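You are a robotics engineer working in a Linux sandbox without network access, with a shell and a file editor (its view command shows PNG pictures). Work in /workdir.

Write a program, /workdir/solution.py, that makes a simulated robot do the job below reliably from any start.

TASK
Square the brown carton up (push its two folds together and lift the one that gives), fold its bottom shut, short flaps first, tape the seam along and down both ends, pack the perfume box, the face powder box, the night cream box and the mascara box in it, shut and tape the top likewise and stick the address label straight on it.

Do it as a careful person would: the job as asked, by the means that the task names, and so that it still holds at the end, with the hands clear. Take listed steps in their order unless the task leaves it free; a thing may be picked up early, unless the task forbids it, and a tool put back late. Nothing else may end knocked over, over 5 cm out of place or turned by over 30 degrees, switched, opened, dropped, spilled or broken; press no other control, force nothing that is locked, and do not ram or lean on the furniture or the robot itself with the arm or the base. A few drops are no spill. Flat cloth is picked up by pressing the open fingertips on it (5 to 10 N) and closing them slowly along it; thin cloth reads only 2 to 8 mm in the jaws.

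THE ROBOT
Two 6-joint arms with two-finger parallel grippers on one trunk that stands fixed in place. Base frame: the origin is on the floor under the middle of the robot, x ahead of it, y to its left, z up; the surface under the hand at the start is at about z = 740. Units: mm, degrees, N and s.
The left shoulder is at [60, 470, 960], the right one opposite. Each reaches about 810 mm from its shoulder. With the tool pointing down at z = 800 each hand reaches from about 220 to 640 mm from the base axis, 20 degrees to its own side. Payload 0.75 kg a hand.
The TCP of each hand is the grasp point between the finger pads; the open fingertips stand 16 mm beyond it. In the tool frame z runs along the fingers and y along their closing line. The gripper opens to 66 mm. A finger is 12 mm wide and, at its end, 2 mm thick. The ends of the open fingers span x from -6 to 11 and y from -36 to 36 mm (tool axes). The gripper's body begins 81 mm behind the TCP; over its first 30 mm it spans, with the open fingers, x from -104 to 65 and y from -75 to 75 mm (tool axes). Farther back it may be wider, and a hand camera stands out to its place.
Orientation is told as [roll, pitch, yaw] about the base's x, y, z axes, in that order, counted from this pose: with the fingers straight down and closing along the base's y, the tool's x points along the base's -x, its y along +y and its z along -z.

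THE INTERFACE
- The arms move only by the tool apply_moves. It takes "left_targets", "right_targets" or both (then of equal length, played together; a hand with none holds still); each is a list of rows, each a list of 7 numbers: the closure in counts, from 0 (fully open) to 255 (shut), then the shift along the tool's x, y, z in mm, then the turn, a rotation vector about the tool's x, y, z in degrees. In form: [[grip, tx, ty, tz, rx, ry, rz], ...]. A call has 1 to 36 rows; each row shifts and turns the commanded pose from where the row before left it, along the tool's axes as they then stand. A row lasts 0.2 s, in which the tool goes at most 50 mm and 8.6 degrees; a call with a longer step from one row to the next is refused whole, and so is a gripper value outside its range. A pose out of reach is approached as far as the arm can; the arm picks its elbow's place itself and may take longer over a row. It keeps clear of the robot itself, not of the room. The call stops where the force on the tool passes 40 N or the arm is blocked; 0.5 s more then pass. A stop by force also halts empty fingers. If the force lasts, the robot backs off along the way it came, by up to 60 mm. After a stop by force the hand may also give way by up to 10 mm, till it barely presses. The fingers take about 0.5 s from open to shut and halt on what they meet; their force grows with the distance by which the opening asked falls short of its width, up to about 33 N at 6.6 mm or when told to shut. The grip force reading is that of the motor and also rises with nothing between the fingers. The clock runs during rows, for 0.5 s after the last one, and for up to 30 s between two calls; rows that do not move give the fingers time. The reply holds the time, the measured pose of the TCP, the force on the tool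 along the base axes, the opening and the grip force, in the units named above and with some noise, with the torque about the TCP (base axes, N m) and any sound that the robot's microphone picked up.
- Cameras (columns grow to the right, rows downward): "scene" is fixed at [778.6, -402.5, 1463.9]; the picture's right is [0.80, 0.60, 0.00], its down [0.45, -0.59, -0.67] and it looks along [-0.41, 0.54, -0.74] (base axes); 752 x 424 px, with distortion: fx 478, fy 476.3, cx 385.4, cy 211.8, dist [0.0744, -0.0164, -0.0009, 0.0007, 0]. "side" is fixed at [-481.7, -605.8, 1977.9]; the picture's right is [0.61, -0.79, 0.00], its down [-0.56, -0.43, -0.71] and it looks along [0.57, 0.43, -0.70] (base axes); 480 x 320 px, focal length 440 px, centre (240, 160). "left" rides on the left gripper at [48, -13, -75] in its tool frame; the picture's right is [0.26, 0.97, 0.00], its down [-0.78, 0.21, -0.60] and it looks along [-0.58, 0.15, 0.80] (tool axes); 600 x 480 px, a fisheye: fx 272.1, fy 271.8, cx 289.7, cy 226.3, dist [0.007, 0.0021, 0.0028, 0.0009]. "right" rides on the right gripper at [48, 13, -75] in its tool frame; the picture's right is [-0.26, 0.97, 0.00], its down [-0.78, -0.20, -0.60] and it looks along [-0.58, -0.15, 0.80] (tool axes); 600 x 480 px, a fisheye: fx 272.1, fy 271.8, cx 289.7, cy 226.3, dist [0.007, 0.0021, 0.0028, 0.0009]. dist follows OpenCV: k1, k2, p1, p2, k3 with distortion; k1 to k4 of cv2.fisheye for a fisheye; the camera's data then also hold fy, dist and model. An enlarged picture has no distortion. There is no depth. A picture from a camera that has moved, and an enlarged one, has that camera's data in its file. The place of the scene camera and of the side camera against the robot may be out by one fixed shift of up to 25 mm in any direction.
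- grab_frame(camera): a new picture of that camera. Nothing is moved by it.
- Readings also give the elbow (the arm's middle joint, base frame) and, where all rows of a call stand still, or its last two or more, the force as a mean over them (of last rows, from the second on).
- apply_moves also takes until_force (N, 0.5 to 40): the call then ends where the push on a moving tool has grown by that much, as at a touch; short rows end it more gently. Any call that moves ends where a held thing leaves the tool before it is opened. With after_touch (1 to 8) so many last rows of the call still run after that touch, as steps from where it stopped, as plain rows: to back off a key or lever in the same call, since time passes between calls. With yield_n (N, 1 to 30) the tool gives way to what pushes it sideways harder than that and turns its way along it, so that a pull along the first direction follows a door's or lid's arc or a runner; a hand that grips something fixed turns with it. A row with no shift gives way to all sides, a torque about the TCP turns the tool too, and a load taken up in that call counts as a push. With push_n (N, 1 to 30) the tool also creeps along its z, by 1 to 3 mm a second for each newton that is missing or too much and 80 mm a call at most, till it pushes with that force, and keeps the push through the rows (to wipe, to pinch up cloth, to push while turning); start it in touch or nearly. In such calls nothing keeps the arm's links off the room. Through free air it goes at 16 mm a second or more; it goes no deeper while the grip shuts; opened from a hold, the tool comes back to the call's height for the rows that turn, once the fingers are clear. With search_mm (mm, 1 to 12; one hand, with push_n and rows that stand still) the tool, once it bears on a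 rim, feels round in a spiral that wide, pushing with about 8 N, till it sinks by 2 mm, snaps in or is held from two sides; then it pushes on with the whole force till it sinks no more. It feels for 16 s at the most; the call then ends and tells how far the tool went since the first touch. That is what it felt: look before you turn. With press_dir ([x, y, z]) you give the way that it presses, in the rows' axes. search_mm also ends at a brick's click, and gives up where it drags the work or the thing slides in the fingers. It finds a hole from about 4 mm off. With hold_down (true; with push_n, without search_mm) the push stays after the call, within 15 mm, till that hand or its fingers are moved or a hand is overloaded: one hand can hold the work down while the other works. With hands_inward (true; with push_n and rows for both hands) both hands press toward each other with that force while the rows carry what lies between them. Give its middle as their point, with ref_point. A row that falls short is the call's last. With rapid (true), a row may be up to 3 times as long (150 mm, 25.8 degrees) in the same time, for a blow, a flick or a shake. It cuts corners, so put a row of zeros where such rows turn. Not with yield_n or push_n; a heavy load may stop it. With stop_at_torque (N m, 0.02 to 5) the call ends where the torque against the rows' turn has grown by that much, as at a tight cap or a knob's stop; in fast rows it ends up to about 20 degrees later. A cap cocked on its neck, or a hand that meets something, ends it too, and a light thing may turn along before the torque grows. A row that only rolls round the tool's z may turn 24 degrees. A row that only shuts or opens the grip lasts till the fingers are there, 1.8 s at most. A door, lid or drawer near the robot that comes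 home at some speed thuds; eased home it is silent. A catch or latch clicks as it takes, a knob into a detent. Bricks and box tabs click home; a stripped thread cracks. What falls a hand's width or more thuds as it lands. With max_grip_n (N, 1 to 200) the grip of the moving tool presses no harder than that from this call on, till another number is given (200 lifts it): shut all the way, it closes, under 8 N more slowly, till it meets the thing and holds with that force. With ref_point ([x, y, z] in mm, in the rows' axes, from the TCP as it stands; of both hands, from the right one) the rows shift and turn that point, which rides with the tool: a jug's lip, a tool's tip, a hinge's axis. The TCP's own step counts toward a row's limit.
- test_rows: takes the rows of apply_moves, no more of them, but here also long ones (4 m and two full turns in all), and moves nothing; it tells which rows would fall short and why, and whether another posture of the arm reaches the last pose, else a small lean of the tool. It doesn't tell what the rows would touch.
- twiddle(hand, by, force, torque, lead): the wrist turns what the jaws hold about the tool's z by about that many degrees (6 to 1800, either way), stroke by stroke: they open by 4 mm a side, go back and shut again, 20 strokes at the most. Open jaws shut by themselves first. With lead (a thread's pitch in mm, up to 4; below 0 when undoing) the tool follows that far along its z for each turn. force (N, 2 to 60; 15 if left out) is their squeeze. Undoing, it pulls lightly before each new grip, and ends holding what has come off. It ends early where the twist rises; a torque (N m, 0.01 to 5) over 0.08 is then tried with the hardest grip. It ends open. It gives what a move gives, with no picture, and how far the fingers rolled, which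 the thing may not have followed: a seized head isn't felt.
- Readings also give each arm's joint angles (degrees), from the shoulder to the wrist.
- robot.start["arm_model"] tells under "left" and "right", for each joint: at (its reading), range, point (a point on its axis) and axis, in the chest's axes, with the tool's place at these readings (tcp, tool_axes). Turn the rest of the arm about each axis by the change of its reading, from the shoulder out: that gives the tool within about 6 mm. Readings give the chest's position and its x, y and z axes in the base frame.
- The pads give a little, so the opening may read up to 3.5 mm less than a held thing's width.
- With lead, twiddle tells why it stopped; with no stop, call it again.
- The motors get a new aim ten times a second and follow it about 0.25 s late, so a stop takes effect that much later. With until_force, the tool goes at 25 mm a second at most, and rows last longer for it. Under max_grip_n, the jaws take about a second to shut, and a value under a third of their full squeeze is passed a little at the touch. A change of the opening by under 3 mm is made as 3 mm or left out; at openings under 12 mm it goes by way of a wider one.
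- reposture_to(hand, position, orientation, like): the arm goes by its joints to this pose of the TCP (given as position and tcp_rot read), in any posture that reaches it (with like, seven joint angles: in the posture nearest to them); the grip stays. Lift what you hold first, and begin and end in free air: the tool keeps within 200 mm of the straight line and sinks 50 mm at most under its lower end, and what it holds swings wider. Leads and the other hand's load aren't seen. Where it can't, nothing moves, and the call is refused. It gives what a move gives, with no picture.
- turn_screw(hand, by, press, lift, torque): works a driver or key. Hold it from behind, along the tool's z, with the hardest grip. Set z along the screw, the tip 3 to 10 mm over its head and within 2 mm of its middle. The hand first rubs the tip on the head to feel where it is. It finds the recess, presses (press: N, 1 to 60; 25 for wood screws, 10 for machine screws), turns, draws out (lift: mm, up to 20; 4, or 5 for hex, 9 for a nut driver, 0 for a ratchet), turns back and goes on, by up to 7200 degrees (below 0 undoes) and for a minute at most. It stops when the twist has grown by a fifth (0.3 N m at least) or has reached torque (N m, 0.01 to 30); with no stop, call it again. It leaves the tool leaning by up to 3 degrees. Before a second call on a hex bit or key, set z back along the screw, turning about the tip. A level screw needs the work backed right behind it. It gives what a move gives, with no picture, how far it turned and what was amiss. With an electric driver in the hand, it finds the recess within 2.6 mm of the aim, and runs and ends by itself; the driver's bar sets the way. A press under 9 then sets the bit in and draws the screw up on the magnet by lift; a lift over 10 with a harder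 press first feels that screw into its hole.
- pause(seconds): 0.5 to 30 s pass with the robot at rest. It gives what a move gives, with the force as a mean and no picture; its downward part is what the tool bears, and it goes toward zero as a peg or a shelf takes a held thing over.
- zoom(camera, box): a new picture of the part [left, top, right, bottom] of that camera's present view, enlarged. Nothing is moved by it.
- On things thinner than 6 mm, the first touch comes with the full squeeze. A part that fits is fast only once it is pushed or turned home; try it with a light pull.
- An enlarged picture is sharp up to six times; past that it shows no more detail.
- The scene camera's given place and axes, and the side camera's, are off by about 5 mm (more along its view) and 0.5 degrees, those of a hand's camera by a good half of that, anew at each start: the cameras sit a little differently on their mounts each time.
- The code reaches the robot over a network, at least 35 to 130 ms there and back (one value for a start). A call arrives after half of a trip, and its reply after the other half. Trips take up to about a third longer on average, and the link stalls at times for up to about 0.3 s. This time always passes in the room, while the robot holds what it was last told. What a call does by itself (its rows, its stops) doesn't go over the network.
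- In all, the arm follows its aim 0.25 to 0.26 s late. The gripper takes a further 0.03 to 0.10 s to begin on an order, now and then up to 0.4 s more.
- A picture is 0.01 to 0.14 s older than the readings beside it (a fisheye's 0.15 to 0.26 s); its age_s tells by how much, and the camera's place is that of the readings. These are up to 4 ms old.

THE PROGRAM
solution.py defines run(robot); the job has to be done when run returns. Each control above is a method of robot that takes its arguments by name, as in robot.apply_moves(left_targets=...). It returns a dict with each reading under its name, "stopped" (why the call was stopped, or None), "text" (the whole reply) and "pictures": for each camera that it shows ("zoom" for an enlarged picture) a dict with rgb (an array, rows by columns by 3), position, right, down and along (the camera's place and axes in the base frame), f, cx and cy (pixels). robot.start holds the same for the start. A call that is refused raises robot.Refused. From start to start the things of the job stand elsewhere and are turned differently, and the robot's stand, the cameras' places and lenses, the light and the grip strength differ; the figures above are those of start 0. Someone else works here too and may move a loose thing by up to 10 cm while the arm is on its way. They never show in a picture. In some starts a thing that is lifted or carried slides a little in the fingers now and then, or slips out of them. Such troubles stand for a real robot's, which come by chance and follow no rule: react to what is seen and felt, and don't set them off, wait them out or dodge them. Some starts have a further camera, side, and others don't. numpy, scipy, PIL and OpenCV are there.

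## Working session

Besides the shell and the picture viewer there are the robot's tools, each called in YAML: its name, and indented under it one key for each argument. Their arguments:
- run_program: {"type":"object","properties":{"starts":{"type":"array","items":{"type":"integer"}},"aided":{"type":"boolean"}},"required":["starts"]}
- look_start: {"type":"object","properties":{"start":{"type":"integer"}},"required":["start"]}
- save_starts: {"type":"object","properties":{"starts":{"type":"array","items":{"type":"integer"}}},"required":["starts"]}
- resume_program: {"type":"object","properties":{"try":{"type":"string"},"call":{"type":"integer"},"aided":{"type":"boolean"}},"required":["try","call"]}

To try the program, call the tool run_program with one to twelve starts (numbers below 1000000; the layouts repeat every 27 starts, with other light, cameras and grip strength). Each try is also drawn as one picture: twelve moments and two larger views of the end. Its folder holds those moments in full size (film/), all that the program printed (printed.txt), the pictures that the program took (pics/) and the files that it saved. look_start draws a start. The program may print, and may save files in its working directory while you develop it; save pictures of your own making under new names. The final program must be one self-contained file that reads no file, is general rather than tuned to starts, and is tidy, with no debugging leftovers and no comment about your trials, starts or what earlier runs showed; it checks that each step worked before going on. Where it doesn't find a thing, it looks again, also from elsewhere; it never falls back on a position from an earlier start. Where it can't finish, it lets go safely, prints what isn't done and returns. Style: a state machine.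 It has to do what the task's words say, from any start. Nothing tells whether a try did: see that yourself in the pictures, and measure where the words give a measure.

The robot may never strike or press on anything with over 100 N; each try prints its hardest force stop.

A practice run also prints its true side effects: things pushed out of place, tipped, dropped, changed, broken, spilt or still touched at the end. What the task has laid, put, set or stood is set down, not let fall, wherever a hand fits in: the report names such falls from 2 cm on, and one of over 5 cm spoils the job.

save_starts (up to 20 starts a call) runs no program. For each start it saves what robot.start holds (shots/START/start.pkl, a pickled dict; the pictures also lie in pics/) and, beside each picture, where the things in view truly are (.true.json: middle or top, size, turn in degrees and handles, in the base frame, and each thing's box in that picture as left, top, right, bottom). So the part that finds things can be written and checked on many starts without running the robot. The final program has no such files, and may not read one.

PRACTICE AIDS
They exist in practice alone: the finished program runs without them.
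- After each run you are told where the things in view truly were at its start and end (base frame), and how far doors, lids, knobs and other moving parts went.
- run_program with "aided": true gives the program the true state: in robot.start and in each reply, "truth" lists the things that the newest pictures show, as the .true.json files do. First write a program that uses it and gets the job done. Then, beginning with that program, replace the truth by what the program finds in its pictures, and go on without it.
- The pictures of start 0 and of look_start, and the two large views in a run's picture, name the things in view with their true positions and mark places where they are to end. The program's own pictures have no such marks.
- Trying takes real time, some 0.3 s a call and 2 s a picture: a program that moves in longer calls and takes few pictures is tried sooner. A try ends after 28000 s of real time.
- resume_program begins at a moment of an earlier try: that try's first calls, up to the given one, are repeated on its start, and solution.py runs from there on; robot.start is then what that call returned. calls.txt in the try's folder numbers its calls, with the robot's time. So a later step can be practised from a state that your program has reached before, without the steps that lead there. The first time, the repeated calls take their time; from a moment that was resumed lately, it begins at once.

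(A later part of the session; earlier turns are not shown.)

```bash
cd /workdir && cat dev/p_4scout.py dev/p_6job.py dev/harness.py dev/ol.py dev/mock.py; cat /tmp/t2.py
```

```text
# ---------------------------------------------------------------- finding things

BOXES = {"perfume box": ("purple", vec(80, 46, 34)), "night cream box": ("blue", vec(50, 50, 36)),
         "face powder box": ("pink", vec(54, 54, 24)), "mascara box": ("grey", vec(85, 24, 22))}
LABEL, LABEL_Z = vec(40, 60, 0.2), TABLE + 75.5      # its x points off the feeder
GUN_Z = TABLE + 29      # the gun's frame: at its handle, x toward the nose, z up as it lies
AREA = vec(200, -560), vec(640, 1280)      # the part of the table that is mapped: corner and extent
PARK = vec(0, -20, 100, 0, 80, 0)
SURVEY = [(30, 60, 150), (30, 120, 120), (45, 90, -30), (45, 120, -30), (15, 150, -90),      # tilt, azimuth, roll
          (30, 150, -150), (30, -150, 180), (45, 180, 30)]
MISFIT = vec(1, 0.7, 0.8, 2, 1.2, 4, 2, 2, 2, 0.25, 0.25, 0.25)      # usual size of joint offsets and camera skew


def find_flat(sight):
    """The flat carton in a single picture: (x, y, yaw), the edges found and the share of them that agrees."""
    points = level(*AREA, 6.0, TABLE + 8)
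    guess, _ = scan(sight.shows("card", points) - sight.shows("table", points), AREA[0], 6.0, (230, 340), ring=25)

    def shape(x):
        return flat_carton(lying(x, TABLE + x[3]) @ Pose(R=rot((x[4], x[5], 0))))

    x, share, _ = fit([sight], shape, np.r_[guess, 0, 0, 0], (20, 20, 8, 15, 4, 4), "card", (20, 12, 6, 3))
    return x[:3], Match(sight, shape(x), "card", 3), share


def turn_to_slit(sights, place):
    """Of the two ways round of the flat carton, the one whose dark slits the pictures show."""
    line = vec([(x, 30, 8) for x in (-105, -90, -75, -60, 60, 75, 90, 105)])
    across = line[:, None] + np.arange(-5, 6)[:, None] * EY

    def darkness(yaw):
        shades = [s.pick(s.tone, s.project(lying((*place[:2], yaw)) @ across))[..., 2] for s in sights]
        return np.median([np.ptp(shade, axis=1) for shade in shades])

    return vec(*place[:2], wrap(max((place[2], place[2] + 180), key=darkness)))


def calibrate(arms, sights):
    """Find the arms' joint offsets and camera skews from pictures of the flat carton.

    Returns the carton's place and, for each picture, the share of its outline that agrees."""
    places, matches, _ = zip(*[find_flat(s) for s in sights])
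    yaws = vec(places)[:, 2]
    middle = min(yaws, key=lambda yaw: np.abs(wrap(yaws - yaw, 180)).sum())
    place = vec(*np.median(places, 0)[:2], middle)
    same_way = np.abs(wrap(yaws - middle)) < 90

    def settle(p):
        for arm, misfit in zip(arms, p[3:].reshape(2, 12) * MISFIT):
            arm.offset, arm.skew = np.split(misfit, 2)
        for s in sights:
            s.place()
        return [corners(flat_carton(lying(place + p[:3] + (0, 0, turn)))) for turn in (180, 0)]

    def residuals(p, scale):
        ways = settle(p)
        return np.concatenate([softened(m.misses(ways[int(way)]), scale) / 2.5 for m, way in zip(matches, same_way)] + [p[3:]])

    p = np.zeros(27)
    for scale in (3.0, 1.5, 1.0):
        p = least_squares(residuals, p, args=(scale,), max_nfev=15).x
        settle(p)
        place, p[:3] = turn_to_slit(sights, place + p[:3]), 0
        shape, same_way = flat_carton(lying(place)), np.ones(len(sights), bool)
        matches = [Match(s, shape, "card", 3) for s in sights]
    return place, vec([np.sum(np.abs(m.misses(corners(shape))) < 1.5) / (len(m.a) + m.doubts + 10) for m in matches])


def table_ends(sights):
    """The x of the table's near edge and the y of its left end."""
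    floor = level(*AREA, 4.0, TABLE)
    bare = solid(sights, floor, 2) == 0
    near = np.percentile(bare[:, np.abs(floor[0, :, 1]) < 400].argmax(0), 25)
    left = np.percentile(bare[int(near) + 5:int(near) + 80, ::-1].argmax(1), 15)
    return AREA[0][0] + 4 * near, floor[0, -1, 1] - 4 * left


class Clutter:
    """All else on the table: what no picture could see through."""

    PITCH, LOW = 8.0, 112.0

    def __init__(self, sights, known, edge, end):
        floor = level(*AREA, self.PITCH, TABLE)
        taken = (solid(sights, floor, 2) > 0) & (floor[..., 0] > edge + 12) & (floor[..., 1] < end - 12)
        for block in known:
            taken &= block.distance(floor * (1, 1, 0) + (0, 0, block.pose.p[2])) > 14
        taken, height = binary_opening(taken, np.ones((2, 2))), np.zeros(taken.shape)
        for z in np.arange(8, self.LOW + 1, 8):
            taken &= solid(sights, floor + z * EZ, 2) > 0
            height[taken] = z + 4
        for i in range(1, len(height)):      # what is taller, like the poster, leans back
            height[i, taken[i]] = np.maximum(height[i - 1] + 2.4 * self.PITCH, 80)[taken[i]]
        self.height = height
        filled = height[..., None] > np.arange(0, 400, self.PITCH)
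        self.field = np.float32(distance_transform_edt(~filled) - distance_transform_edt(filled) - 0.5 + filled) * self.PITCH

    def distance(self, points):
        cells = (points - (*AREA[0], TABLE)) / self.PITCH
        beyond = np.linalg.norm(cells - np.clip(cells, 0, vec(self.field.shape) - 1), axis=-1)
        return map_coordinates(self.field, np.moveaxis(cells, -1, 0), order=1, mode="nearest") + beyond * self.PITCH


def box_block(name, place, z=TABLE):
    size = BOXES[name][1]
    return Block(lying(place, z + size[2] / 2), size)


def fit_box(name, sights, guess, z=TABLE):
    """Fit a box that stands on the table or, higher up, on the carton."""
    ground = "table" if z == TABLE else "card"
    return fit(sights, lambda x: [box_block(name, x, z)], guess, (10, 10, 15), "not " + ground, (9, 5, 3), 4.0, ground)


def find_box(name, sights, others, area):
    """Search the pictures for a box; returns its place and the share of its outline that agrees."""
    colour, size = BOXES[name]
    points = level(*area, 3.0, TABLE + size[2] / 2)
    votes = np.mean([s.shows(colour, points) for s in sights], 0)
    body = solid(sights, points) * (1 - solid(sights, points + (size[2] / 2 + 32) * EZ))
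    for block in others:
        body *= block.distance(points * (1, 1, 0) + (0, 0, block.pose.p[2])) > 4
    score, best = body * (0.3 + np.minimum(2 * votes, 1)), (None, 0.0)
    for _ in range(3):
        guess, _ = scan(np.float32(score), area[0], 3.0, size[:2])
        place, share, _ = fit_box(name, sights, guess)
        inside = box_block(name, place).distance(points) < 0
        if votes[inside].sum() > 0.1 * inside.sum() and share > best[1]:
            best = place, share
        if best[1] > 0.75:
            break
        score[box_block(name, guess).distance(points) < 5] = 0
    return best


def fit_label(sights, guess, z=LABEL_Z, reaches=(8, 5, 3)):
    return fit(sights, lambda x: [Block(lying(x, z), LABEL)], guess, (8, 8, 10), "white", reaches, 3.0, "not white")


def feeder_block(label):
    return Block(lying(label, TABLE + 38) @ Pose((-66, 0, 0)), (110, 120, 76))


def find_label(sights, area):
    """Search the pictures for the label that hangs over the feeder's edge."""
    points = level(*area, 3.0, LABEL_Z)
    white, dark = (np.mean([s.shows(colour, points) for s in sights], 0) for colour in ("white", "dark"))
    score = np.float32((white - 0.5 * dark) * solid(sights, points) * (1 - solid(sights, points + 45 * EZ)))
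    best = None, 0.0
    for _ in range(4):
        guess, _ = scan(score, area[0], 3.0, LABEL[:2])
        score[Block(lying(guess, LABEL_Z), LABEL).distance(points) < 15] = 0
        place, share, _ = fit_label(sights, guess)
        for way in (place, place + (0, 0, 180)):
            body = feeder_block(way).pose @ level((-40, -45), (81, 91), 10.0, 10)
            if solid(sights, body, 2).mean() > 0.9 and share > best[1]:
                best = way, share
    return best


def gun_reds(pose):
    """The red parts of the tape gun: its rounded handle and the hub of its roll."""
    handle = [Block(pose @ Pose((4, 0, 0)), (128, *section)) for section in ((21.5, 23), (17, 31), (10, 34))]
    return handle + [Block(pose @ Pose((127, 27.2, 25), rot(a * EZ)), (75.6, 15, 0.5)) for a in np.arange(0, 180, 22.5)]


def gun_blocks(pose):
    return [Block(pose @ Pose((4, 0, -6)), (130, 24, 46)), Block(pose @ Pose((127, 27, 0)), (108, 108, 58)),
            Block(pose @ Pose((205, -10, 0), rot(-45 * EZ)), (100, 45, 58))]


def fit_gun(sights, guess, reaches=(10, 6, 3)):
    return fit(sights, lambda x: gun_reds(lying(x, GUN_Z)), guess, (10, 10, 6), "red", reaches, 4.0, "not red")


def find_gun(sights, area):
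    """Search the pictures for the red hub, then for the handle beside it."""
    def redness(points):
        votes = vec([s.shows("red", points) for s in sights]).sum(0)
        return np.float32(votes / (votes + 0.5 + 3 * sum(s.shows("table", points) for s in sights)))

    hub, _ = scan(redness(level(*area, 4.0, GUN_Z + 25)), area[0], 4.0, (64, 64), (0,))
    places = [place_of(lying((*hub[:2], yaw)) @ Pose((-127, -27, 0))) for yaw in range(0, 360, 3)]
    handle = level((-55, -6), (115, 13), 6.0, 5)
    return fit_gun(sights, max(places, key=lambda x: redness(lying(x, GUN_Z) @ handle).mean()))[:2]


class Scout:
    """Takes the hand cameras to where they see."""

    def __init__(self, rig, room):
        self.rig, self.room = rig, room

    def shot(self, arm):
        self.rig.note(self.rig.robot.pause(seconds=0.5))
        return Sight(self.rig.robot.grab_frame(camera=arm.name)["pictures"][arm.name], arm)

    @staticmethod
    def looking(arm, target, distance, tilt, azimuth, roll):
        """The tool pose whose camera looks at the target past the fingertips; angles count toward the arm's own side."""
        away = rot(arm.side * azimuth * EZ) @ vec(sind(tilt), 0, cosd(tilt))
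        back = rot(arm.side * roll * EZ) @ ((arm.points[1] - target) * (1, 1, 0))
        return Pose(target + distance * away, tool_axes(-away, x=back) @ rot(16 * EY)) @ Pose((-48, 13 * arm.side, 75))

    def look(self, arm, target, distance, tilt, azimuth, roll=0):
        """A picture of the target from about there, as a list; it is empty if the arm cannot get there."""
        other = self.room.partner(arm)
        for lean, swing, spin in sorted(product((0, 12, -12, 24), (0, 20, -20, 45, -45), (0, 30, -30, 70, -70)),
                                        key=lambda change: np.abs(change) @ (2, 1.5, 1)):
            for q in arm.postures(self.looking(arm, vec(target), distance, tilt + lean, azimuth + swing, roll + spin)):
                if 20 < q[4] < 120 and q[1] < 56 and np.abs(q[[3, 5]]).max() < 165 and self.room.clearance(arm, [q], 66, other) > 25:
                    self.room.travel(arm, q, 0)
                    return [self.shot(arm)]
        return []

    def park(self, *arms):
        for arm in arms:
            self.room.travel(arm, PARK)

    def survey(self):
        """Pictures from all round the flat carton, and of the table to both sides."""
        self.park(*self.rig.arms)
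        round_carton, beside, middle = [], [], None
        for arm in self.rig.arms:
            for x, y in ((400, 320), (570, 320), (460, 520)):
                beside += self.look(arm, (x, y * arm.side, TABLE), 340, 20, 150)
            for x, y in ((440, 60), (520, 0), (400, 200)) if middle is None else ():
                found = [find_flat(s) for s in self.look(arm, (x, y * arm.side, TABLE), 340, 25, 110)]
                if found and found[0][2] > 0.6:
                    middle = vec(*found[0][0][:2], TABLE)
                    break
            if middle is None:
                raise Trouble("the flat carton is not to be seen")
            for view in SURVEY:
                round_carton += self.look(arm, middle, 285, *view)
            self.park(arm)
        return round_carton, beside


# ---------------------------------------------------------------- the job

class Job:
    """The state machine: each state does one step, checks it and names the next state."""

    def __init__(self, robot):
        self.rig = Rig(robot)
        self.left, self.right = self.rig.arms
        self.room = Room(self.rig)
        self.scout = Scout(self.rig, self.room)
        self.state = "survey"

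    def survey(self):
        blocks = self.room.blocks
        blocks["things"] = Block(Pose((700, 0, TABLE)), (1000, 3000, 200))
        blocks["poster"] = Block(Pose((880, 0, 900)), (400, 3000, 400))
        round_carton, beside = self.scout.survey()
        self.flat, shares = calibrate(self.rig.arms, round_carton)
        print("flat", self.flat, shares)  # DEV
        for arm in self.rig.arms:
            arm.q_goal = arm.q + arm.offset
            if sum(s.arm is arm and share > 0.6 for s, share in zip(round_carton, shares)) < 6:
                raise Trouble("the pictures of the flat carton do not agree")
        sights = round_carton + beside
        for s in sights:
            s.place()
        self.edge, self.end = table_ends(sights)
        area = vec(self.edge + 8, -480), vec(520, self.end + 470)
        known = flat_carton(lying(self.flat))
        self.boxes = {}
        for name in BOXES:
            place, share = find_box(name, sights, known, area)
            print(name, place, share)  # DEV
            if share < 0.5:
                raise Trouble("the %s is not to be seen" % name)
            self.boxes[name] = place
            known.append(box_block(name, place))
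        del blocks["things"], blocks["poster"]
        blocks["clutter"] = Clutter(sights, known, self.edge, self.end)
        blocks["wall"] = Block(Pose((500, self.end + 140, 1000)), (2000, 200, 1000))
        return "clear"


# ---- dev only
import pickle, time, os, glob, io, traceback
np.set_printoptions(precision=1,suppress=True,linewidth=220)
Pose.__repr__=lambda s:'%s z%s y%s'%(s.p.round(1),(s.R[:,2]*100).round(),(s.R[:,1]*100).round())
class Dev:
    """wraps the robot: counts calls, keeps pictures and truth"""
    def __init__(s,robot): s.r=robot; s.start=robot.start; s.Refused=robot.Refused; s.n=0; s.T={}; s.shots=[]; s.heard=[]; s.t=0; s.said=[]
    def __getattr__(s,k):
        f=getattr(s.r,k)
        def call(**a):
            s.n+=1; r=f(**a); s.t=r.get('time_s',s.t)
            if r.get('pictures') and r.get('truth'): s.last={t['name'].replace('brown carton','c'):t for t in r['truth']}; s.T.update(s.last)
            s.heard+=[l.replace('heard: ','') for l in r.get('text','').split('\n') if l.startswith('heard')]
            if r.get('stopped'): print('   [%d stop: %s]'%(s.n,str(r['stopped'])[:70]))
            return r
        return call
class Saver(pickle.Pickler):
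    def persistent_id(s,o):
        if isinstance(o,type) and globals().get(o.__name__) is o: return o.__name__
        if isinstance(o,Dev): return 'DEV'
class Loader(pickle.Unpickler):
    def persistent_load(s,k): return globals()[k]
_sight=Sight.__init__
def sight(self,picture,arm):
    _sight(self,picture,arm)
    if 'DEV' in globals(): DEV.shots.append(dict(n=DEV.n,state=JOB.state,arm=arm.name,q=arm.q.copy(),reading=(arm.reading.p,arm.reading.R),offset=arm.offset.copy(),skew=arm.skew.copy(),width=arm.width,tone=arm.table_tone,
        meta={k:v for k,v in picture.items() if k!='rgb'},png=cv2.imencode('.png',picture['rgb'])[1],truth=getattr(DEV,'last',{})))
Sight.__init__=sight
def heard():
    h=DEV.heard[:]; DEV.heard.clear(); return h
def TT(cams=('scene','side')):
    T={}
    for c in cams:
        try: DEV.last={}; DEV.grab_frame(camera=c); T.update(DEV.last)
        except DEV.Refused: pass
    return T
def szoom(P,half=50,cam='scene'):
    u,v=JOB.views[cam].project(vec(P)); w,h=(752,424) if cam=='scene' else (480,320); u=np.clip(u,half*1.3,w-half*1.3); v=np.clip(v,half,h-half)
    DEV.last={}; DEV.zoom(camera=cam,box=[int(u-half*1.3),int(v-half),int(u+half*1.3),int(v+half)]); return DEV.last
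CP={'left wall':(101.7,0,0),'right wall':(-101.7,0,0),'back wall':(0,71.7,0)}
CV={'left bottom flap':(100,0,-42),'right bottom flap':(-100,0,-42),'left top flap':(100,0,42),'right top flap':(-100,0,42),
    'front bottom flap':(0,-70,-46),'back bottom flap':(0,70,-46),'front top flap':(0,-70,46),'back top flap':(0,70,46)}
def cpose(T):
    A=[];B=[]
    for k,p in CP.items():
        if 'c '+k in T: A.append(p);B.append(T['c '+k]['centre'])
    for k,p in CV.items():
        if 'c '+k in T: A.append(p);B.append(T['c '+k]['pivot'])
    if 'c' in T: A.append((0,-71.7,0));B.append(T['c']['centre'])
    if len(A)<3: return Pose()
    A=vec(A);B=vec(B); R=Rotation.align_vectors(B-B.mean(0),A-A.mean(0))[0].as_matrix()
    return Pose(B.mean(0)-R@A.mean(0),R)
def flaps(T): return ' '.join('%s=%d'%(''.join(w[0] for w in n.split()[1:3]),round(float(str(t['now']).split()[0]))) for n,t in sorted(T.items()) if 'now' in t and n.startswith('c '))
def tell(tag='',T=None):
    T=TT() if T is None else T; c=cpose(T); print('  T',tag,c.p.round(),'hd %.1f up %.2f'%(wrap(place_of(c)[2],180),c.R[2,2]),flaps(T),*heard())
    return T
def snapshot(job):
    b=io.BytesIO(); Saver(b).dump(job); pickle.dump((DEV.n,DEV.t,job.state,np.r_[job.left.q,job.right.q],job.start_id),open('snap_%03d.key'%DEV.n,'wb')); open('snap_%03d.job'%DEV.n,'wb').write(b.getvalue())
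def restore(robot):
    q=np.r_[robot.start['left_joint angles'],robot.start['right_joint angles']][[0,1,3,4,5,6,7,8,10,11,12,13]] if 'left_joint angles' in robot.start else None
    best=None
    for f in sorted(glob.glob('/workdir/runs/*/snap_*.key'))[::-1]:
        n,t,state,qq,sid=pickle.load(open(f,'rb')); d=abs(t-robot.start['time_s'])*.3+np.abs(q-qq).sum()
        if best is None or d<best[0]-.01: best=d,f,n,t
    print('restored',best); DEV.n,DEV.t=best[2:]
    return Loader(open(best[1][:-3]+'job','rb')).load()
END=None; FIRST=None
def before(job): pass
def run(robot):
    global DEV,JOB
    DEV=Dev(robot)
    if robot.start['time_s']>1: JOB=restore(robot); JOB.rig.note(robot.start)
    else:
        JOB=Job(DEV); JOB.start_id=0; JOB.views={k:View(v) for k,v in robot.start['pictures'].items()}
        for v in JOB.views.values(): v.rgb=None
    if FIRST: JOB.state=FIRST
    try:
        before(JOB)
        while JOB.state!=END and JOB.state!='done':
            t0=time.process_time(); print('== %s (call %d, %.0f s)'%(JOB.state,DEV.n,DEV.t))
            if hasattr(JOB,'advance'): JOB.advance()
            else: JOB.state=getattr(JOB,JOB.state)()
            JOB.rig.note(DEV.pause(seconds=.5)); snapshot(JOB)
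            if time.process_time()-t0>15: print('   cpu',round(time.process_time()-t0))
        print('== end at %s (call %d, %.0f s)'%(JOB.state,DEV.n,DEV.t))
    except Exception: print(traceback.format_exc()[-900:],'call',DEV.n)
    pickle.dump(dict(shots=DEV.shots,start={k:v for k,v in robot.start.items() if k!='pictures'},offs=[(a.offset,a.skew) for a in JOB.rig.arms]),open('shots.pkl','wb')); print('-'*1500)
"""offline: exec this, then S,A=shots('073_start12')"""
import pickle,sys,glob,time,json
exec(open('/workdir/dev/core.py').read())
for f in sorted(glob.glob('/workdir/dev/p_*.py')): exec(open(f).read())
np.set_printoptions(precision=1,suppress=True,linewidth=200)
def shots(run,state=None,n=None):
    d=pickle.load(open('/workdir/runs/%s/shots.pkl'%run,'rb')); st=pickle.load(open('/workdir/shots/%d/start.pkl'%(int(run.split('start')[1])%27),'rb'))
    A={k:Arm(k,d['start'] if 'arm_model' in d['start'] else st) for k in('left','right')}; S=[]
    for a,o in zip(A.values(),d['offs']): a.offset,a.skew=o
    for v in d['shots']:
        if (state and v['state']!=state) or (n and v['n'] not in n): continue
        a=A[v['arm']]; a.q=v['q']; a.reading=Pose(*v['reading']); a.table_tone=v['tone']; rgb=cv2.imdecode(v['png'],1); x=Sight(dict(v['meta'],rgb=rgb),a); x.v=v; x.raw=rgb; x.T=v['truth']; x.tool=a.pose; S.append(x)
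    return S,A
def alltruth(S):
    T={}
    for s in S: T.update(s.T)
    return T
def overlay(s,blocks,m=None,k=1.5):
    im=cv2.resize(s.raw[...,::-1],None,fx=k,fy=k,interpolation=cv2.INTER_CUBIC); a,b,t,_=s.rim(blocks,3); c=corners(blocks)
    for p in s.project(c[a]+t*(c[b]-c[a])): cv2.circle(im,tuple(np.int32((p+.5)*k-.5)),1,(255,255,0),-1)
    if m is not None:
        for p in m.pixels: cv2.circle(im,tuple(np.int32((p+.5)*k-.5)),1,(0,255,0),-1)
    cv2.putText(im,str(s.v['n']),(3,14),0,.5,(0,255,255),1)
    return im
def ortho(v,F,u0,u1,v0,v1,S=3,step=20):
    u,w=np.meshgrid(np.arange(u0*S,u1*S)/S,np.arange(v1*S,v0*S,-1)/S)
    im=v.pick(v.raw,v.project(F@np.stack([u,w,0*u],-1)))[...,::-1].copy()
    for a in range(u0,u1,step): cv2.line(im,((a-u0)*S,0),((a-u0)*S,9999),(255,255,0),1); cv2.putText(im,str(a),((a-u0)*S,14),0,.35,(255,255,255))
    for a in range(v0,v1,step): cv2.line(im,(0,(v1-a)*S),(9999,(v1-a)*S),(255,255,0),1); cv2.putText(im,str(a),(4,(v1-a)*S),0,.35,(255,255,255))
    return im
def sheet(ims,cols,name='/workdir/v/a.png'):
    h,w=max(i.shape[0] for i in ims),max(i.shape[1] for i in ims); ims=[np.pad(i,((0,h-i.shape[0]),(0,w-i.shape[1]),(0,0))) for i in ims]; ims+=[0*ims[0]]*(-len(ims)%cols)
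    cv2.imwrite(name,np.vstack([np.hstack(ims[i:i+cols]) for i in range(0,len(ims),cols)]))
"""Kinematic stand-in for the robot: catches coding errors and unreachable poses. usage: mock.py START"""
import sys,pickle,json,glob,os,runpy,numpy as np
from scipy.spatial.transform import Rotation
def things(s):
    T={}
    for f in glob.glob('/workdir/shots/%d/pics/*.true.json'%s)+glob.glob('/workdir/runs/*_start%d/pics/00[0-9]_*.true.json'%s):
        for t in json.load(open(f))['things']: T.setdefault(t['name'],t)
    return T
class Mock:
    class Refused(Exception): pass
    def __init__(s,M,n):
        s.M=M; s.start=pickle.load(open('/workdir/shots/%d/start.pkl'%n,'rb')); s.truth=list(things(n).values()); s.start['truth']=s.truth
        s.arms={k:M['Arm'](k,s.start) for k in('left','right')}; s.t=0; s.calls=0; s.pics=0; s.held={k:0 for k in s.arms}
    def reply(s):
        r={'time_s':round(s.t,1),'stopped':None,'text':'','pictures':{}}; s.calls+=1
        for k,a in s.arms.items():
            q=a.q_aim+a.sag(a.q_aim); P=a.fk(q)
            r.update({k+'_position':P.p.tolist(),k+'_tcp_rot':Rotation.from_matrix(P.R@s.M['TOOL_DOWN']).as_euler('xyz',degrees=True).tolist(),k+'_joint angles':np.insert(q,2,0).tolist(),
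              k+'_width':max(s.held[k],66*(1-a.grip/255)),k+'_contact_force':[0,0,0],k+'_moment':[0,0,0],k+'_grasp_force':0})
        return r
    def apply_moves(s,left_targets=None,right_targets=None,**o):
        if left_targets and right_targets: assert len(left_targets)==len(right_targets)
        for k,rows in(('left',left_targets),('right',right_targets)):
            a=s.arms[k]
            for r in rows or []:
                assert len(rows)<=36 and 0<=r[0]<=255 and np.linalg.norm(r[1:4])<=50 and np.linalg.norm(r[4:])<=8.6,r
                a.aim=a.aim@s.M['Pose'](r[1:4],s.M['rot'](r[4:])); a.q_aim,miss=a.ik(a.aim,a.q_aim); a.grip=r[0]
                if miss>2 and not os.environ.get('QUIET'): print('MOCK: row falls short',k,round(miss),a.q_aim.round())
        s.t+=.2*len(left_targets or right_targets)+.6; return s.reply()
    def pause(s,seconds): assert seconds>=.5; s.t+=seconds; return s.reply()
    def reposture_to(s,hand,position,orientation,like):
        a=s.arms[hand]; a.q_aim=np.delete(like,2); a.aim=a.fk(a.q_aim); s.t+=2; return s.reply()
    def grab_frame(s,camera): s.pics+=1; s.calls+=1; return {'pictures':{camera:s.start['pictures'][camera]},'truth':s.truth}
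    def zoom(s,camera,box): s.pics+=1; s.calls+=1; return {'pictures':{'zoom':s.start['pictures'][camera]},'truth':s.truth}
def load():
    M={'__name__':'sol'}; exec(compile(open('/workdir/solution.py').read(),'/workdir/solution.py','exec'),M); M['end']=lambda:None; return M
if __name__=='__main__':
    os.makedirs('/tmp/mock',exist_ok=True); os.chdir('/tmp/mock')
    for n in map(int,sys.argv[1:]):
        M=load(); r=Mock(M,n); M['run'](r); print('mock',n,'time',round(r.t),'calls',r.calls,'pictures',r.pics)
import sys,os; sys.path.insert(0,'/workdir/dev'); import mock; os.makedirs('/tmp/mock',exist_ok=True); os.chdir('/tmp/mock')
import time
for n,c in ((6,(500,60)),(22,(480,100)),(4,(345,46)),(24,(430,-40))):
    M=mock.load(); r=mock.Mock(M,n); t0=time.time()
    M['find_flat']=lambda s:(M['vec'](*c,0),None,1)
    def cal(*a): print(len(a[1]),[s.q.round().tolist() for s in a[1][:8]] if n==6 else '',r.t,r.calls,time.time()-t0); raise KeyError
    M['calibrate']=cal; M['traceback'].format_exc
    M['run'](r)
```

```bash
cd /workdir && for n in 032 033 034 038; do echo "#### $n"; awk '/^def run/{p=1} p' runs/${n}_start1/solution.py; done
```

```text
#### 032
def run(robot):
    g=mkrig(robot); L,R=g.arms
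    box=[170,60,520,330]; C=(-1,0,16); X=460
    # drag
    p=Pose((395,60,752),tool_axes((0,0,-1),y=(0,1,0))).back(16)
    go(g,L,p.shifted((0,0,50)),0); g.move(L,p,step=12,push=((0,0,-7),(4,0,16))); g.move(L,p.shifted((X-395,0,0)),step=12,push=((0,0,-7),(4,0,16)))
    g.move(L,p.shifted((X-395,0,70)),grip=255); T=truth(g,'scene',box,0); print(walls(T))
    def tl(y,z,t): return Pose((X,y,z),tool_axes((0,-sind(t),-cosd(t)),y=(1,0,0)))@Pose(-vec(C))
    def tr(y,z,t): return Pose((X,y,z),tool_axes((0,sind(t),-cosd(t)),y=(-1,0,0)))@Pose(-vec(C))
    y0=T['c left wall']['centre'][1]+70; a,b=19,22
    l0=tl(y0+12,740+11*sind(a),a); r0=tr(y0-352,740+11*sind(b),b)
    go(g,L,l0.shifted((0,0,60))); go(g,R,r0.shifted((0,0,60)),255)
    g.move_both([l0.shifted((0,0,12))],[r0.shifted((0,0,12))],step=15,free=True)
    g.play({L:sample(L.goal,[l0],4)+[l0]*2,R:sample(R.goal,[r0],4)+[r0]*2},pushes={L:((0,0,-8),C),R:((0,0,-8),C)})
    zl,zr=(L.pose@C)[2],(R.pose@C)[2]; print(zl,zr)
    l1=tl(y0,zl,a); r1=tr(y0-340,zr+5.7,b)
    g.play({L:sample(L.goal,[l1],3),R:sample(R.goal,[r1.shifted((0,-10,0)),r1],3)},pushes={L:((0,0,-2),C)})
    for F in (10,25):
        g.play({L:[l1]*3,R:[r1]*3},pushes={L:((0,-F,-2),C),R:((0,F,0),C)}); print(F,L.pose@C,R.pose@C,truth(g,'scene',box,0)['c left wall']['now'])
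    tip=R.pose@C; tl0=L.pose@C
    def arc(t): return tr(tip[1]+140*(cosd(2)-cosd(t)),tip[2]+140*(sind(t)-sind(2)),b)
    a0=2
    for t,F,lam in ((8,25,19),(16,18,19),(30,10,25),(45,6,38),(60,4,40),(75,3,40),(90,2,40),(103,2,45)):
        P={L:((0,-F,-3),C),R:((0,F,0),C)}; l2=tl(tl0[1],zl+11*(sind(lam)-sind(a)),lam)
        s=g.play({L:[L.goal.toward(l2,x) for x in np.linspace(0,1,6)[1:]],R:[arc(x) for x in np.linspace(a0,t,6)[1:]]+[arc(t)]},pushes=P); a0=t
        T=truth(g,'scene',box,0); print(t,F,s,L.pose.p-l2.p,R.pose.p-arc(t).p,L.force,R.force,flaps(T))
    g.play({R:[arc(x) for x in np.linspace(a0,40,12)]}); T=truth(g,'scene',box,0); print(flaps(T))
    g.move_both([L.goal.shifted((0,10,10)),L.goal.shifted((-40,60,160))],[R.goal.shifted((0,-15,20)),R.goal.shifted((-60,-40,80))])
    T=TT(g); print(flaps(T),walls(T))
    end()
#### 033
def run(robot):
    g=mkrig(robot); L,R=g.arms
    g.swing(L,vec(0,-20,100,0,80,0),grip=0)
    T=TT(g); c=vec(T['c back wall']['centre'])
    ps=55; G=Pose(c+(-116+15,-44,0),tool_axes((cosd(ps),sind(ps),0),x=(1,0,0)))
    pre=G.back(55); pre=pre.turned(-pre.R[:,0]*8*np.sign(pre.R[2,1])*-1,pre.p); print(G,pre,R.postures(G),R.q)
    if pre.R[2,2]>0: pre=G.back(55); pre=pre.turned(-pre.R[:,0]*8*np.sign(pre.R[2,1]),pre.p)
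    go(g,R,pre.shifted((0,-30,90)),60); g.move(R,pre,free=True); TT(g)
    g.move(R,G,step=12); g.set_grip(R,255); show(g,'grip',[R]); T=TT(g); print(flaps(T))
    G1=Pose((G.p[0]+40,G.p[1],1015),G.R); g.move(R,G1,step=15); T=TT(g); print(flaps(T))
    G2=Pose((492,-14,1015),rot(90*EY)@G.R); print(R.postures(G2),R.q)
    g.move(R,G2,step=15,turn=5); T=TT(g); print(flaps(T),walls(T))
    G3=G2.shifted((0,0,957-1015)); g.move(R,G3,step=8); T=TT(g); print(flaps(T),walls(T))
    g.set_grip(R,150); g.move(R,G3.shifted((0,-20,50)),G3.shifted((-60,-150,80))); T=TT(g); print(flaps(T),walls(T))
    end()
#### 034
def run(robot):
    g=mkrig(robot); L,R=g.arms; C=vec(4,0,16)
    T=TT(g,('side',)); H=vec(T['c back wall']['centre'])+(-1.7,100,15); t0=T['c right wall']['now']
    def at(t,off=0):
        n=vec(cosd(t),sind(t),0); d=vec(-sind(t),cosd(t),0); m=vec(cosd(t/2+45),sind(t/2+45),0)
        return Pose(H+d*105+n*(7+off),tool_axes(-m*sind(65)-EZ*cosd(65),x=-EZ))@Pose(-C)
    go(g,L,at(t0,40).shifted((0,0,60)),255); g.move(L,at(t0,20),free=True)
    for top in (100,115,130,145):
        g.play({L:[at(t) for t in np.arange(t0,top+1,4)]}); T=TT(g,('side',)); print(top,flaps(T),L.force)
        g.play({L:[at(t) for t in np.arange(top,t0-1,-4)]}); T=TT(g,('side',)); print('  back',flaps(T),L.force)
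    end()
#### 038
def run(robot):
    g=mkrig(robot); L,R=g.arms; room=Room(g)
    g.move_both([L.goal.shifted((0,40,60))],[R.goal.shifted((0,-40,60))])
    T=TT(g); S=station(T); print(S,heading(S),flaps(T))
    room.blocks['carton']=Block.standing(S.p,heading(S),(208,148,232))
    room.travel(L,vec(0,-20,100,0,80,0),255)
    def G(S,z=217): return S@Pose((-30,-72,z),tool_axes((sind(30),0,-cosd(30)),x=-EZ))
    S1=Pose((430,40,TABLE),rot(25*EZ))
    ways=[G(S,280),G(S),G(S,222)]+[G(S.toward(S1,t),222) for t in np.linspace(0,1,8)]+[G(S1),G(S1,280)]
    reach(room,R,ways,100); g.move(R,ways[1],step=12); g.set_grip(R,255); print(R.width)
    g.move(R,*ways[2:-1],step=12,turn=4); g.set_grip(R,170); g.move(R,ways[-1],step=15)
    T=TT(g); S=station(T); print(S,heading(S),flaps(T)); room.blocks['carton']=Block.standing(S.p,heading(S),(208,148,232))
    def at(a,f,off=0,s=-35):
        n=EY*a.side; lam=np.interp(f,[0,90],[55,40]); up=-n*sind(f)+EZ*cosd(f); out=n*cosd(f)+EZ*sind(f)
        return S@Pose(vec(s,70*a.side,162)+up*50+out*(6+off),tool_axes(-n*sind(lam)-EZ*cosd(lam),x=-EZ))@Pose(-TIP)
    def F(a,f,N): return (S.R@(-N*(EY*a.side*cosd(f)+EZ*sind(f))),TIP)
    for a in (R,L): reach(room,a,[at(a,0,50),at(a,0),at(a,45),at(a,90)],255)
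    g.move_both([at(L,0,12)],[at(R,0,12)],free=True)
    for f0,f1 in ((0,15),(15,30),(30,60),(60,90)):
        fs=list(np.linspace(f0,f1,7))+[f1]
        g.play({a:[at(a,f) for f in fs] for a in g.arms},pushes={a:[F(a,f,4) for f in fs] for a in g.arms})
        T=TT(g,('side',)); print(f1,flaps(T),L.force,L.pose.p-L.goal.p,R.force,R.pose.p-R.goal.p)
    g.play({R:[at(R,f) for f in np.linspace(90,30,10)]}); T=TT(g); print(flaps(T),station(T),heading(station(T)))
    end()
```

```bash
cd /workdir && sed -n 1,152p dev/dbg.py | cut -c1-260 | sed -n 60,152p
```

```text
    for a in range(v0,v1,step): cv2.line(im,(0,(v1-a)*S),(9999 if a%(2*step)==0 else 8,(v1-a)*S),(0,255,255),1); cv2.putText(im,str(a),(8,(v1-a)*S),0,.35,(255,255,255))
    if name: cv2.imwrite(name,im[...,::-1])
    return im
HOLD=Pose((234.2,-32.8,0)).inv()@Pose((49,0,-7.5),tool_axes((sind(20),0,-cosd(20)),x=(-1,0,0)))
def gunp(p,a,m=EY,n=EZ):
    gx=-(cosd(a)*m+sind(a)*n); gy=-sind(a)*m+cosd(a)*n; return Pose(p,np.stack([gx,gy,cross(gx,gy)],1))
def lookp(a,eye,target,xhint):
    d=unit(vec(target)-vec(eye)); Rm=tool_axes(d,x=xhint)@rot((0,10,0)); return Pose(eye,Rm)@Pose((-48,13*a.side,75))
def zoomat(g,a,P,half=60):
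    c=campose(a).inv()@vec(P); r=np.hypot(c[0],c[1]); t=np.arctan2(r,c[2])*272/r; u,v=290+c[0]*t,226+c[1]*t
    u,v=np.clip(u,half,600-half),np.clip(v,half,480-half)
    return snap(g,a,[int(u-half),int(v-half),int(u+half),int(v+half)])
def szoom(g,P,half=50,cam='scene'):
    if not hasattr(g,'sv'): g.sv={k:View(v) for k,v in pickle.load(open('/workdir/shots/1/start.pkl','rb'))['pictures'].items()}
    u,v=g.sv[cam].project(vec(P)); return truth(g,cam,[int(u-half*1.3),int(v-half),int(u+half*1.3),int(v+half)],0)
def TT(g,cams=('scene','side')):
    """truth from several cameras merged"""
    T={}
    for c in cams:
        try: T.update(truth(g,c,[100,0,600,400] if c=='scene' else [60,20,420,300] if c=='side' else None,0))
        except g.robot.Refused: pass
    return T
def walls(T):
    return {k[2:]:(t['centre'],t.get('now')) for k,t in T.items() if k=='c' or k.endswith('wall')}
def enter(g,a,ways,grip=None):
    path=[ways[0]]+sample(ways[0],ways[1:],20,5); e=a.entries(path)
    if not e: raise Trouble('no entry %s %s'%(a.name,[a.postures(w) for w in (ways[0],ways[-1])]))
    g.swing(a,e[0][0],grip); return e[0][0]
TIP=vec(4.5,0,16)
def station(T):
    """upright frame of the standing carton: x along the seam (away from the robot), origin on the table"""
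    c=cpose(T); x=c.R[:,0]*np.sign(c.R[0,0]+c.R[1,0]); return Pose((c.p[0],c.p[1],TABLE),rot(np.degrees(np.arctan2(x[1],x[0]))*EZ))
def dense(ways,step=20): return [ways[0]]+sample(ways[0],ways[1:],step,5)
def reach(room,a,ways,grip=None,but=('carton',)):
    path,qs,gap=room.choose(a,[dense(ways)],but=but); room.travel(a,qs[0],grip); return gap
def heading(S): return np.degrees(np.arctan2(S.R[1,0],S.R[0,0]))
def gunballs():
    """the gun as balls in the roller-centred frame"""
    b=[(0,0,z,13) for z in(-17,0,17)]+[(-11,24,z,8) for z in(-22,0,22)]+[(x-232,35,0,18) for x in range(-50,70,25)]
    b+=[(-112+40*cosd(a),60+40*sind(a),z,16) for a in range(0,360,36) for z in(-14,14)]+[(x,y,z,12) for x,y in((-25,10),(-50,20),(-150,30)) for z in(-18,18)]
    return vec(b)
def carry_gun(room,a):
    b=gunballs(); room.carried[a]=np.c_[HOLD.inv()@b[:,:3],b[:,3]]; a.load=(0.33,HOLD.inv()@vec(-102,45,0))
def take_gun(g,room,H=vec(331,392,769)):
    L=g.left; G=Pose(H+(48,0,-7),tool_axes((sind(20),0,-cosd(20)),x=(-1,0,0)))
    reach(room,L,[G.back(100),G],0); g.move(L,G.back(50),free=True)
    g.move(L,G,step=10); g.set_grip(L,255); hold=Pose(H).inv()@G; N=H+(240,-33,-29)
    def gun(s,r=None,d=(0,0,0)): return Pose(H).turned(EX*(45*s if r is None else r),N).turned(EY*45*s,N).shifted(d)
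    L.load=(0.15,hold.inv()@vec(130,10,0))
    g.play({L:[gun(s,d=(-20*s,0,0))@hold for s in np.linspace(0,1,16)[1:]]}); carry_gun(room,L)
    g.play({L:[gun(1,45+45*s,d=(-20,0,80*s))@hold for s in np.linspace(0,1,12)[1:]]})
def says(g): return [l for l in g.reply['text'].split('\n') if not l.startswith(('left','right','chest','time','stops so'))]
ROLLER=HOLD.inv().p
def gunhold(g,T,tag=''):
    """true hold (TCP in the roller-centred frame) from truth; turn about the closing axis and shift only"""
    L=g.left; t=T['red tape gun']; P=L.pose.inv()@vec([t['handles'][0],t['centre']]); M=vec([(-234.2,32.8,0),(-140.8,50,0)])
    def H(x): return (HOLD.inv().turned(x[0]*EY,(0,0,0))).shifted((x[1],x[2],x[3]))
    x=least_squares(lambda x:(H(x)@M-P).ravel(),np.zeros(4)); print(tag,'slip',x.x,'res',x.fun)
    return H(x.x).inv()
def trueroller(T,S):
    t=T.get('red tape gun')
    if not t or not t.get('handles'): return None
    h,c=S.inv()@vec([t['handles'][0],t['centre']]); d=c-h; a=np.degrees(np.arctan2(-d[2],-d[0])); 
    for sg in (1,):
        G=gunp((0,0,0),0,EX); e=G.R@vec(93.4,17.2,0); a0=np.degrees(np.arctan2(-e[2],-e[0])); al=a-a0
        G=gunp((0,0,0),al,EX); r=c-G@vec(-140.8,50,0); r[1]=c[1]+d[1]*1.45
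    return np.r_[r,wrap(al)]
GRIP=Pose((42,0,-7),tool_axes((0,0,-1),x=(-1,0,0)))
def take_gun2(g,room,H):
    global HOLD
    L=g.left; G=H@GRIP; HOLD=Pose((234.2,-32.8,0)).inv()@GRIP
    reach(room,L,[G.back(100),G],0); g.move(L,G.back(50),free=True)
    g.move(L,G,step=10); g.set_grip(L,255); N=H@vec(120,80.5,-26)
    g.play({L:[G.turned(-H.R[:,0]*a,N) for a in np.linspace(0,55,14)[1:]]}); carry_gun(room,L)
    up=G.turned(-H.R[:,0]*90,N); up=up.turned(up.R[:,2]*-50*1,up.p)
    if (up@HOLD.inv().p)[2]>up.p[2]: up=up.turned(up.R[:,2]*100,up.p)
    g.move(L,Pose(G.p+(0,0,260),up.R),step=15,turn=4)
HEARD=[]
_note=Rig.note
def note(self,reply):
    HEARD.extend(l for l in reply['text'].split('\n') if not l.startswith(('left','right','chest','time','stops so'))); _note(self,reply)
    STATES.append((reply['time_s'],[{k:getattr(a,k) for k in ('q','q_aim','q_goal','trim','lag','load','grip')} for a in self.arms])); return reply
Rig.note=note
def heard():
    h=HEARD[:]; HEARD.clear(); return [x.replace('heard: ','') for x in h]
def gunpath(H):
    G=H@GRIP; N=H@vec(120,80.5,-26); up=G.turned(-H.R[:,0]*90,N); up=up.turned(up.R[:,2]*-50*1,up.p)
    if (up@HOLD.inv().p)[2]>up.p[2]: up=up.turned(up.R[:,2]*100,up.p)
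    return [G.turned(-H.R[:,0]*a,N) for a in np.linspace(0,55,14)],Pose(G.p+(0,0,260),up.R)
def world(g,room,T):
    for n,t in T.items():
        if n.endswith('box') or n=='label feeder': room.blocks[n]=Block.standing(t['centre'],t['yaw'],t['size'])
    room.blocks['feeder']=Block.standing((565,-240),0,(145,120,77))
```

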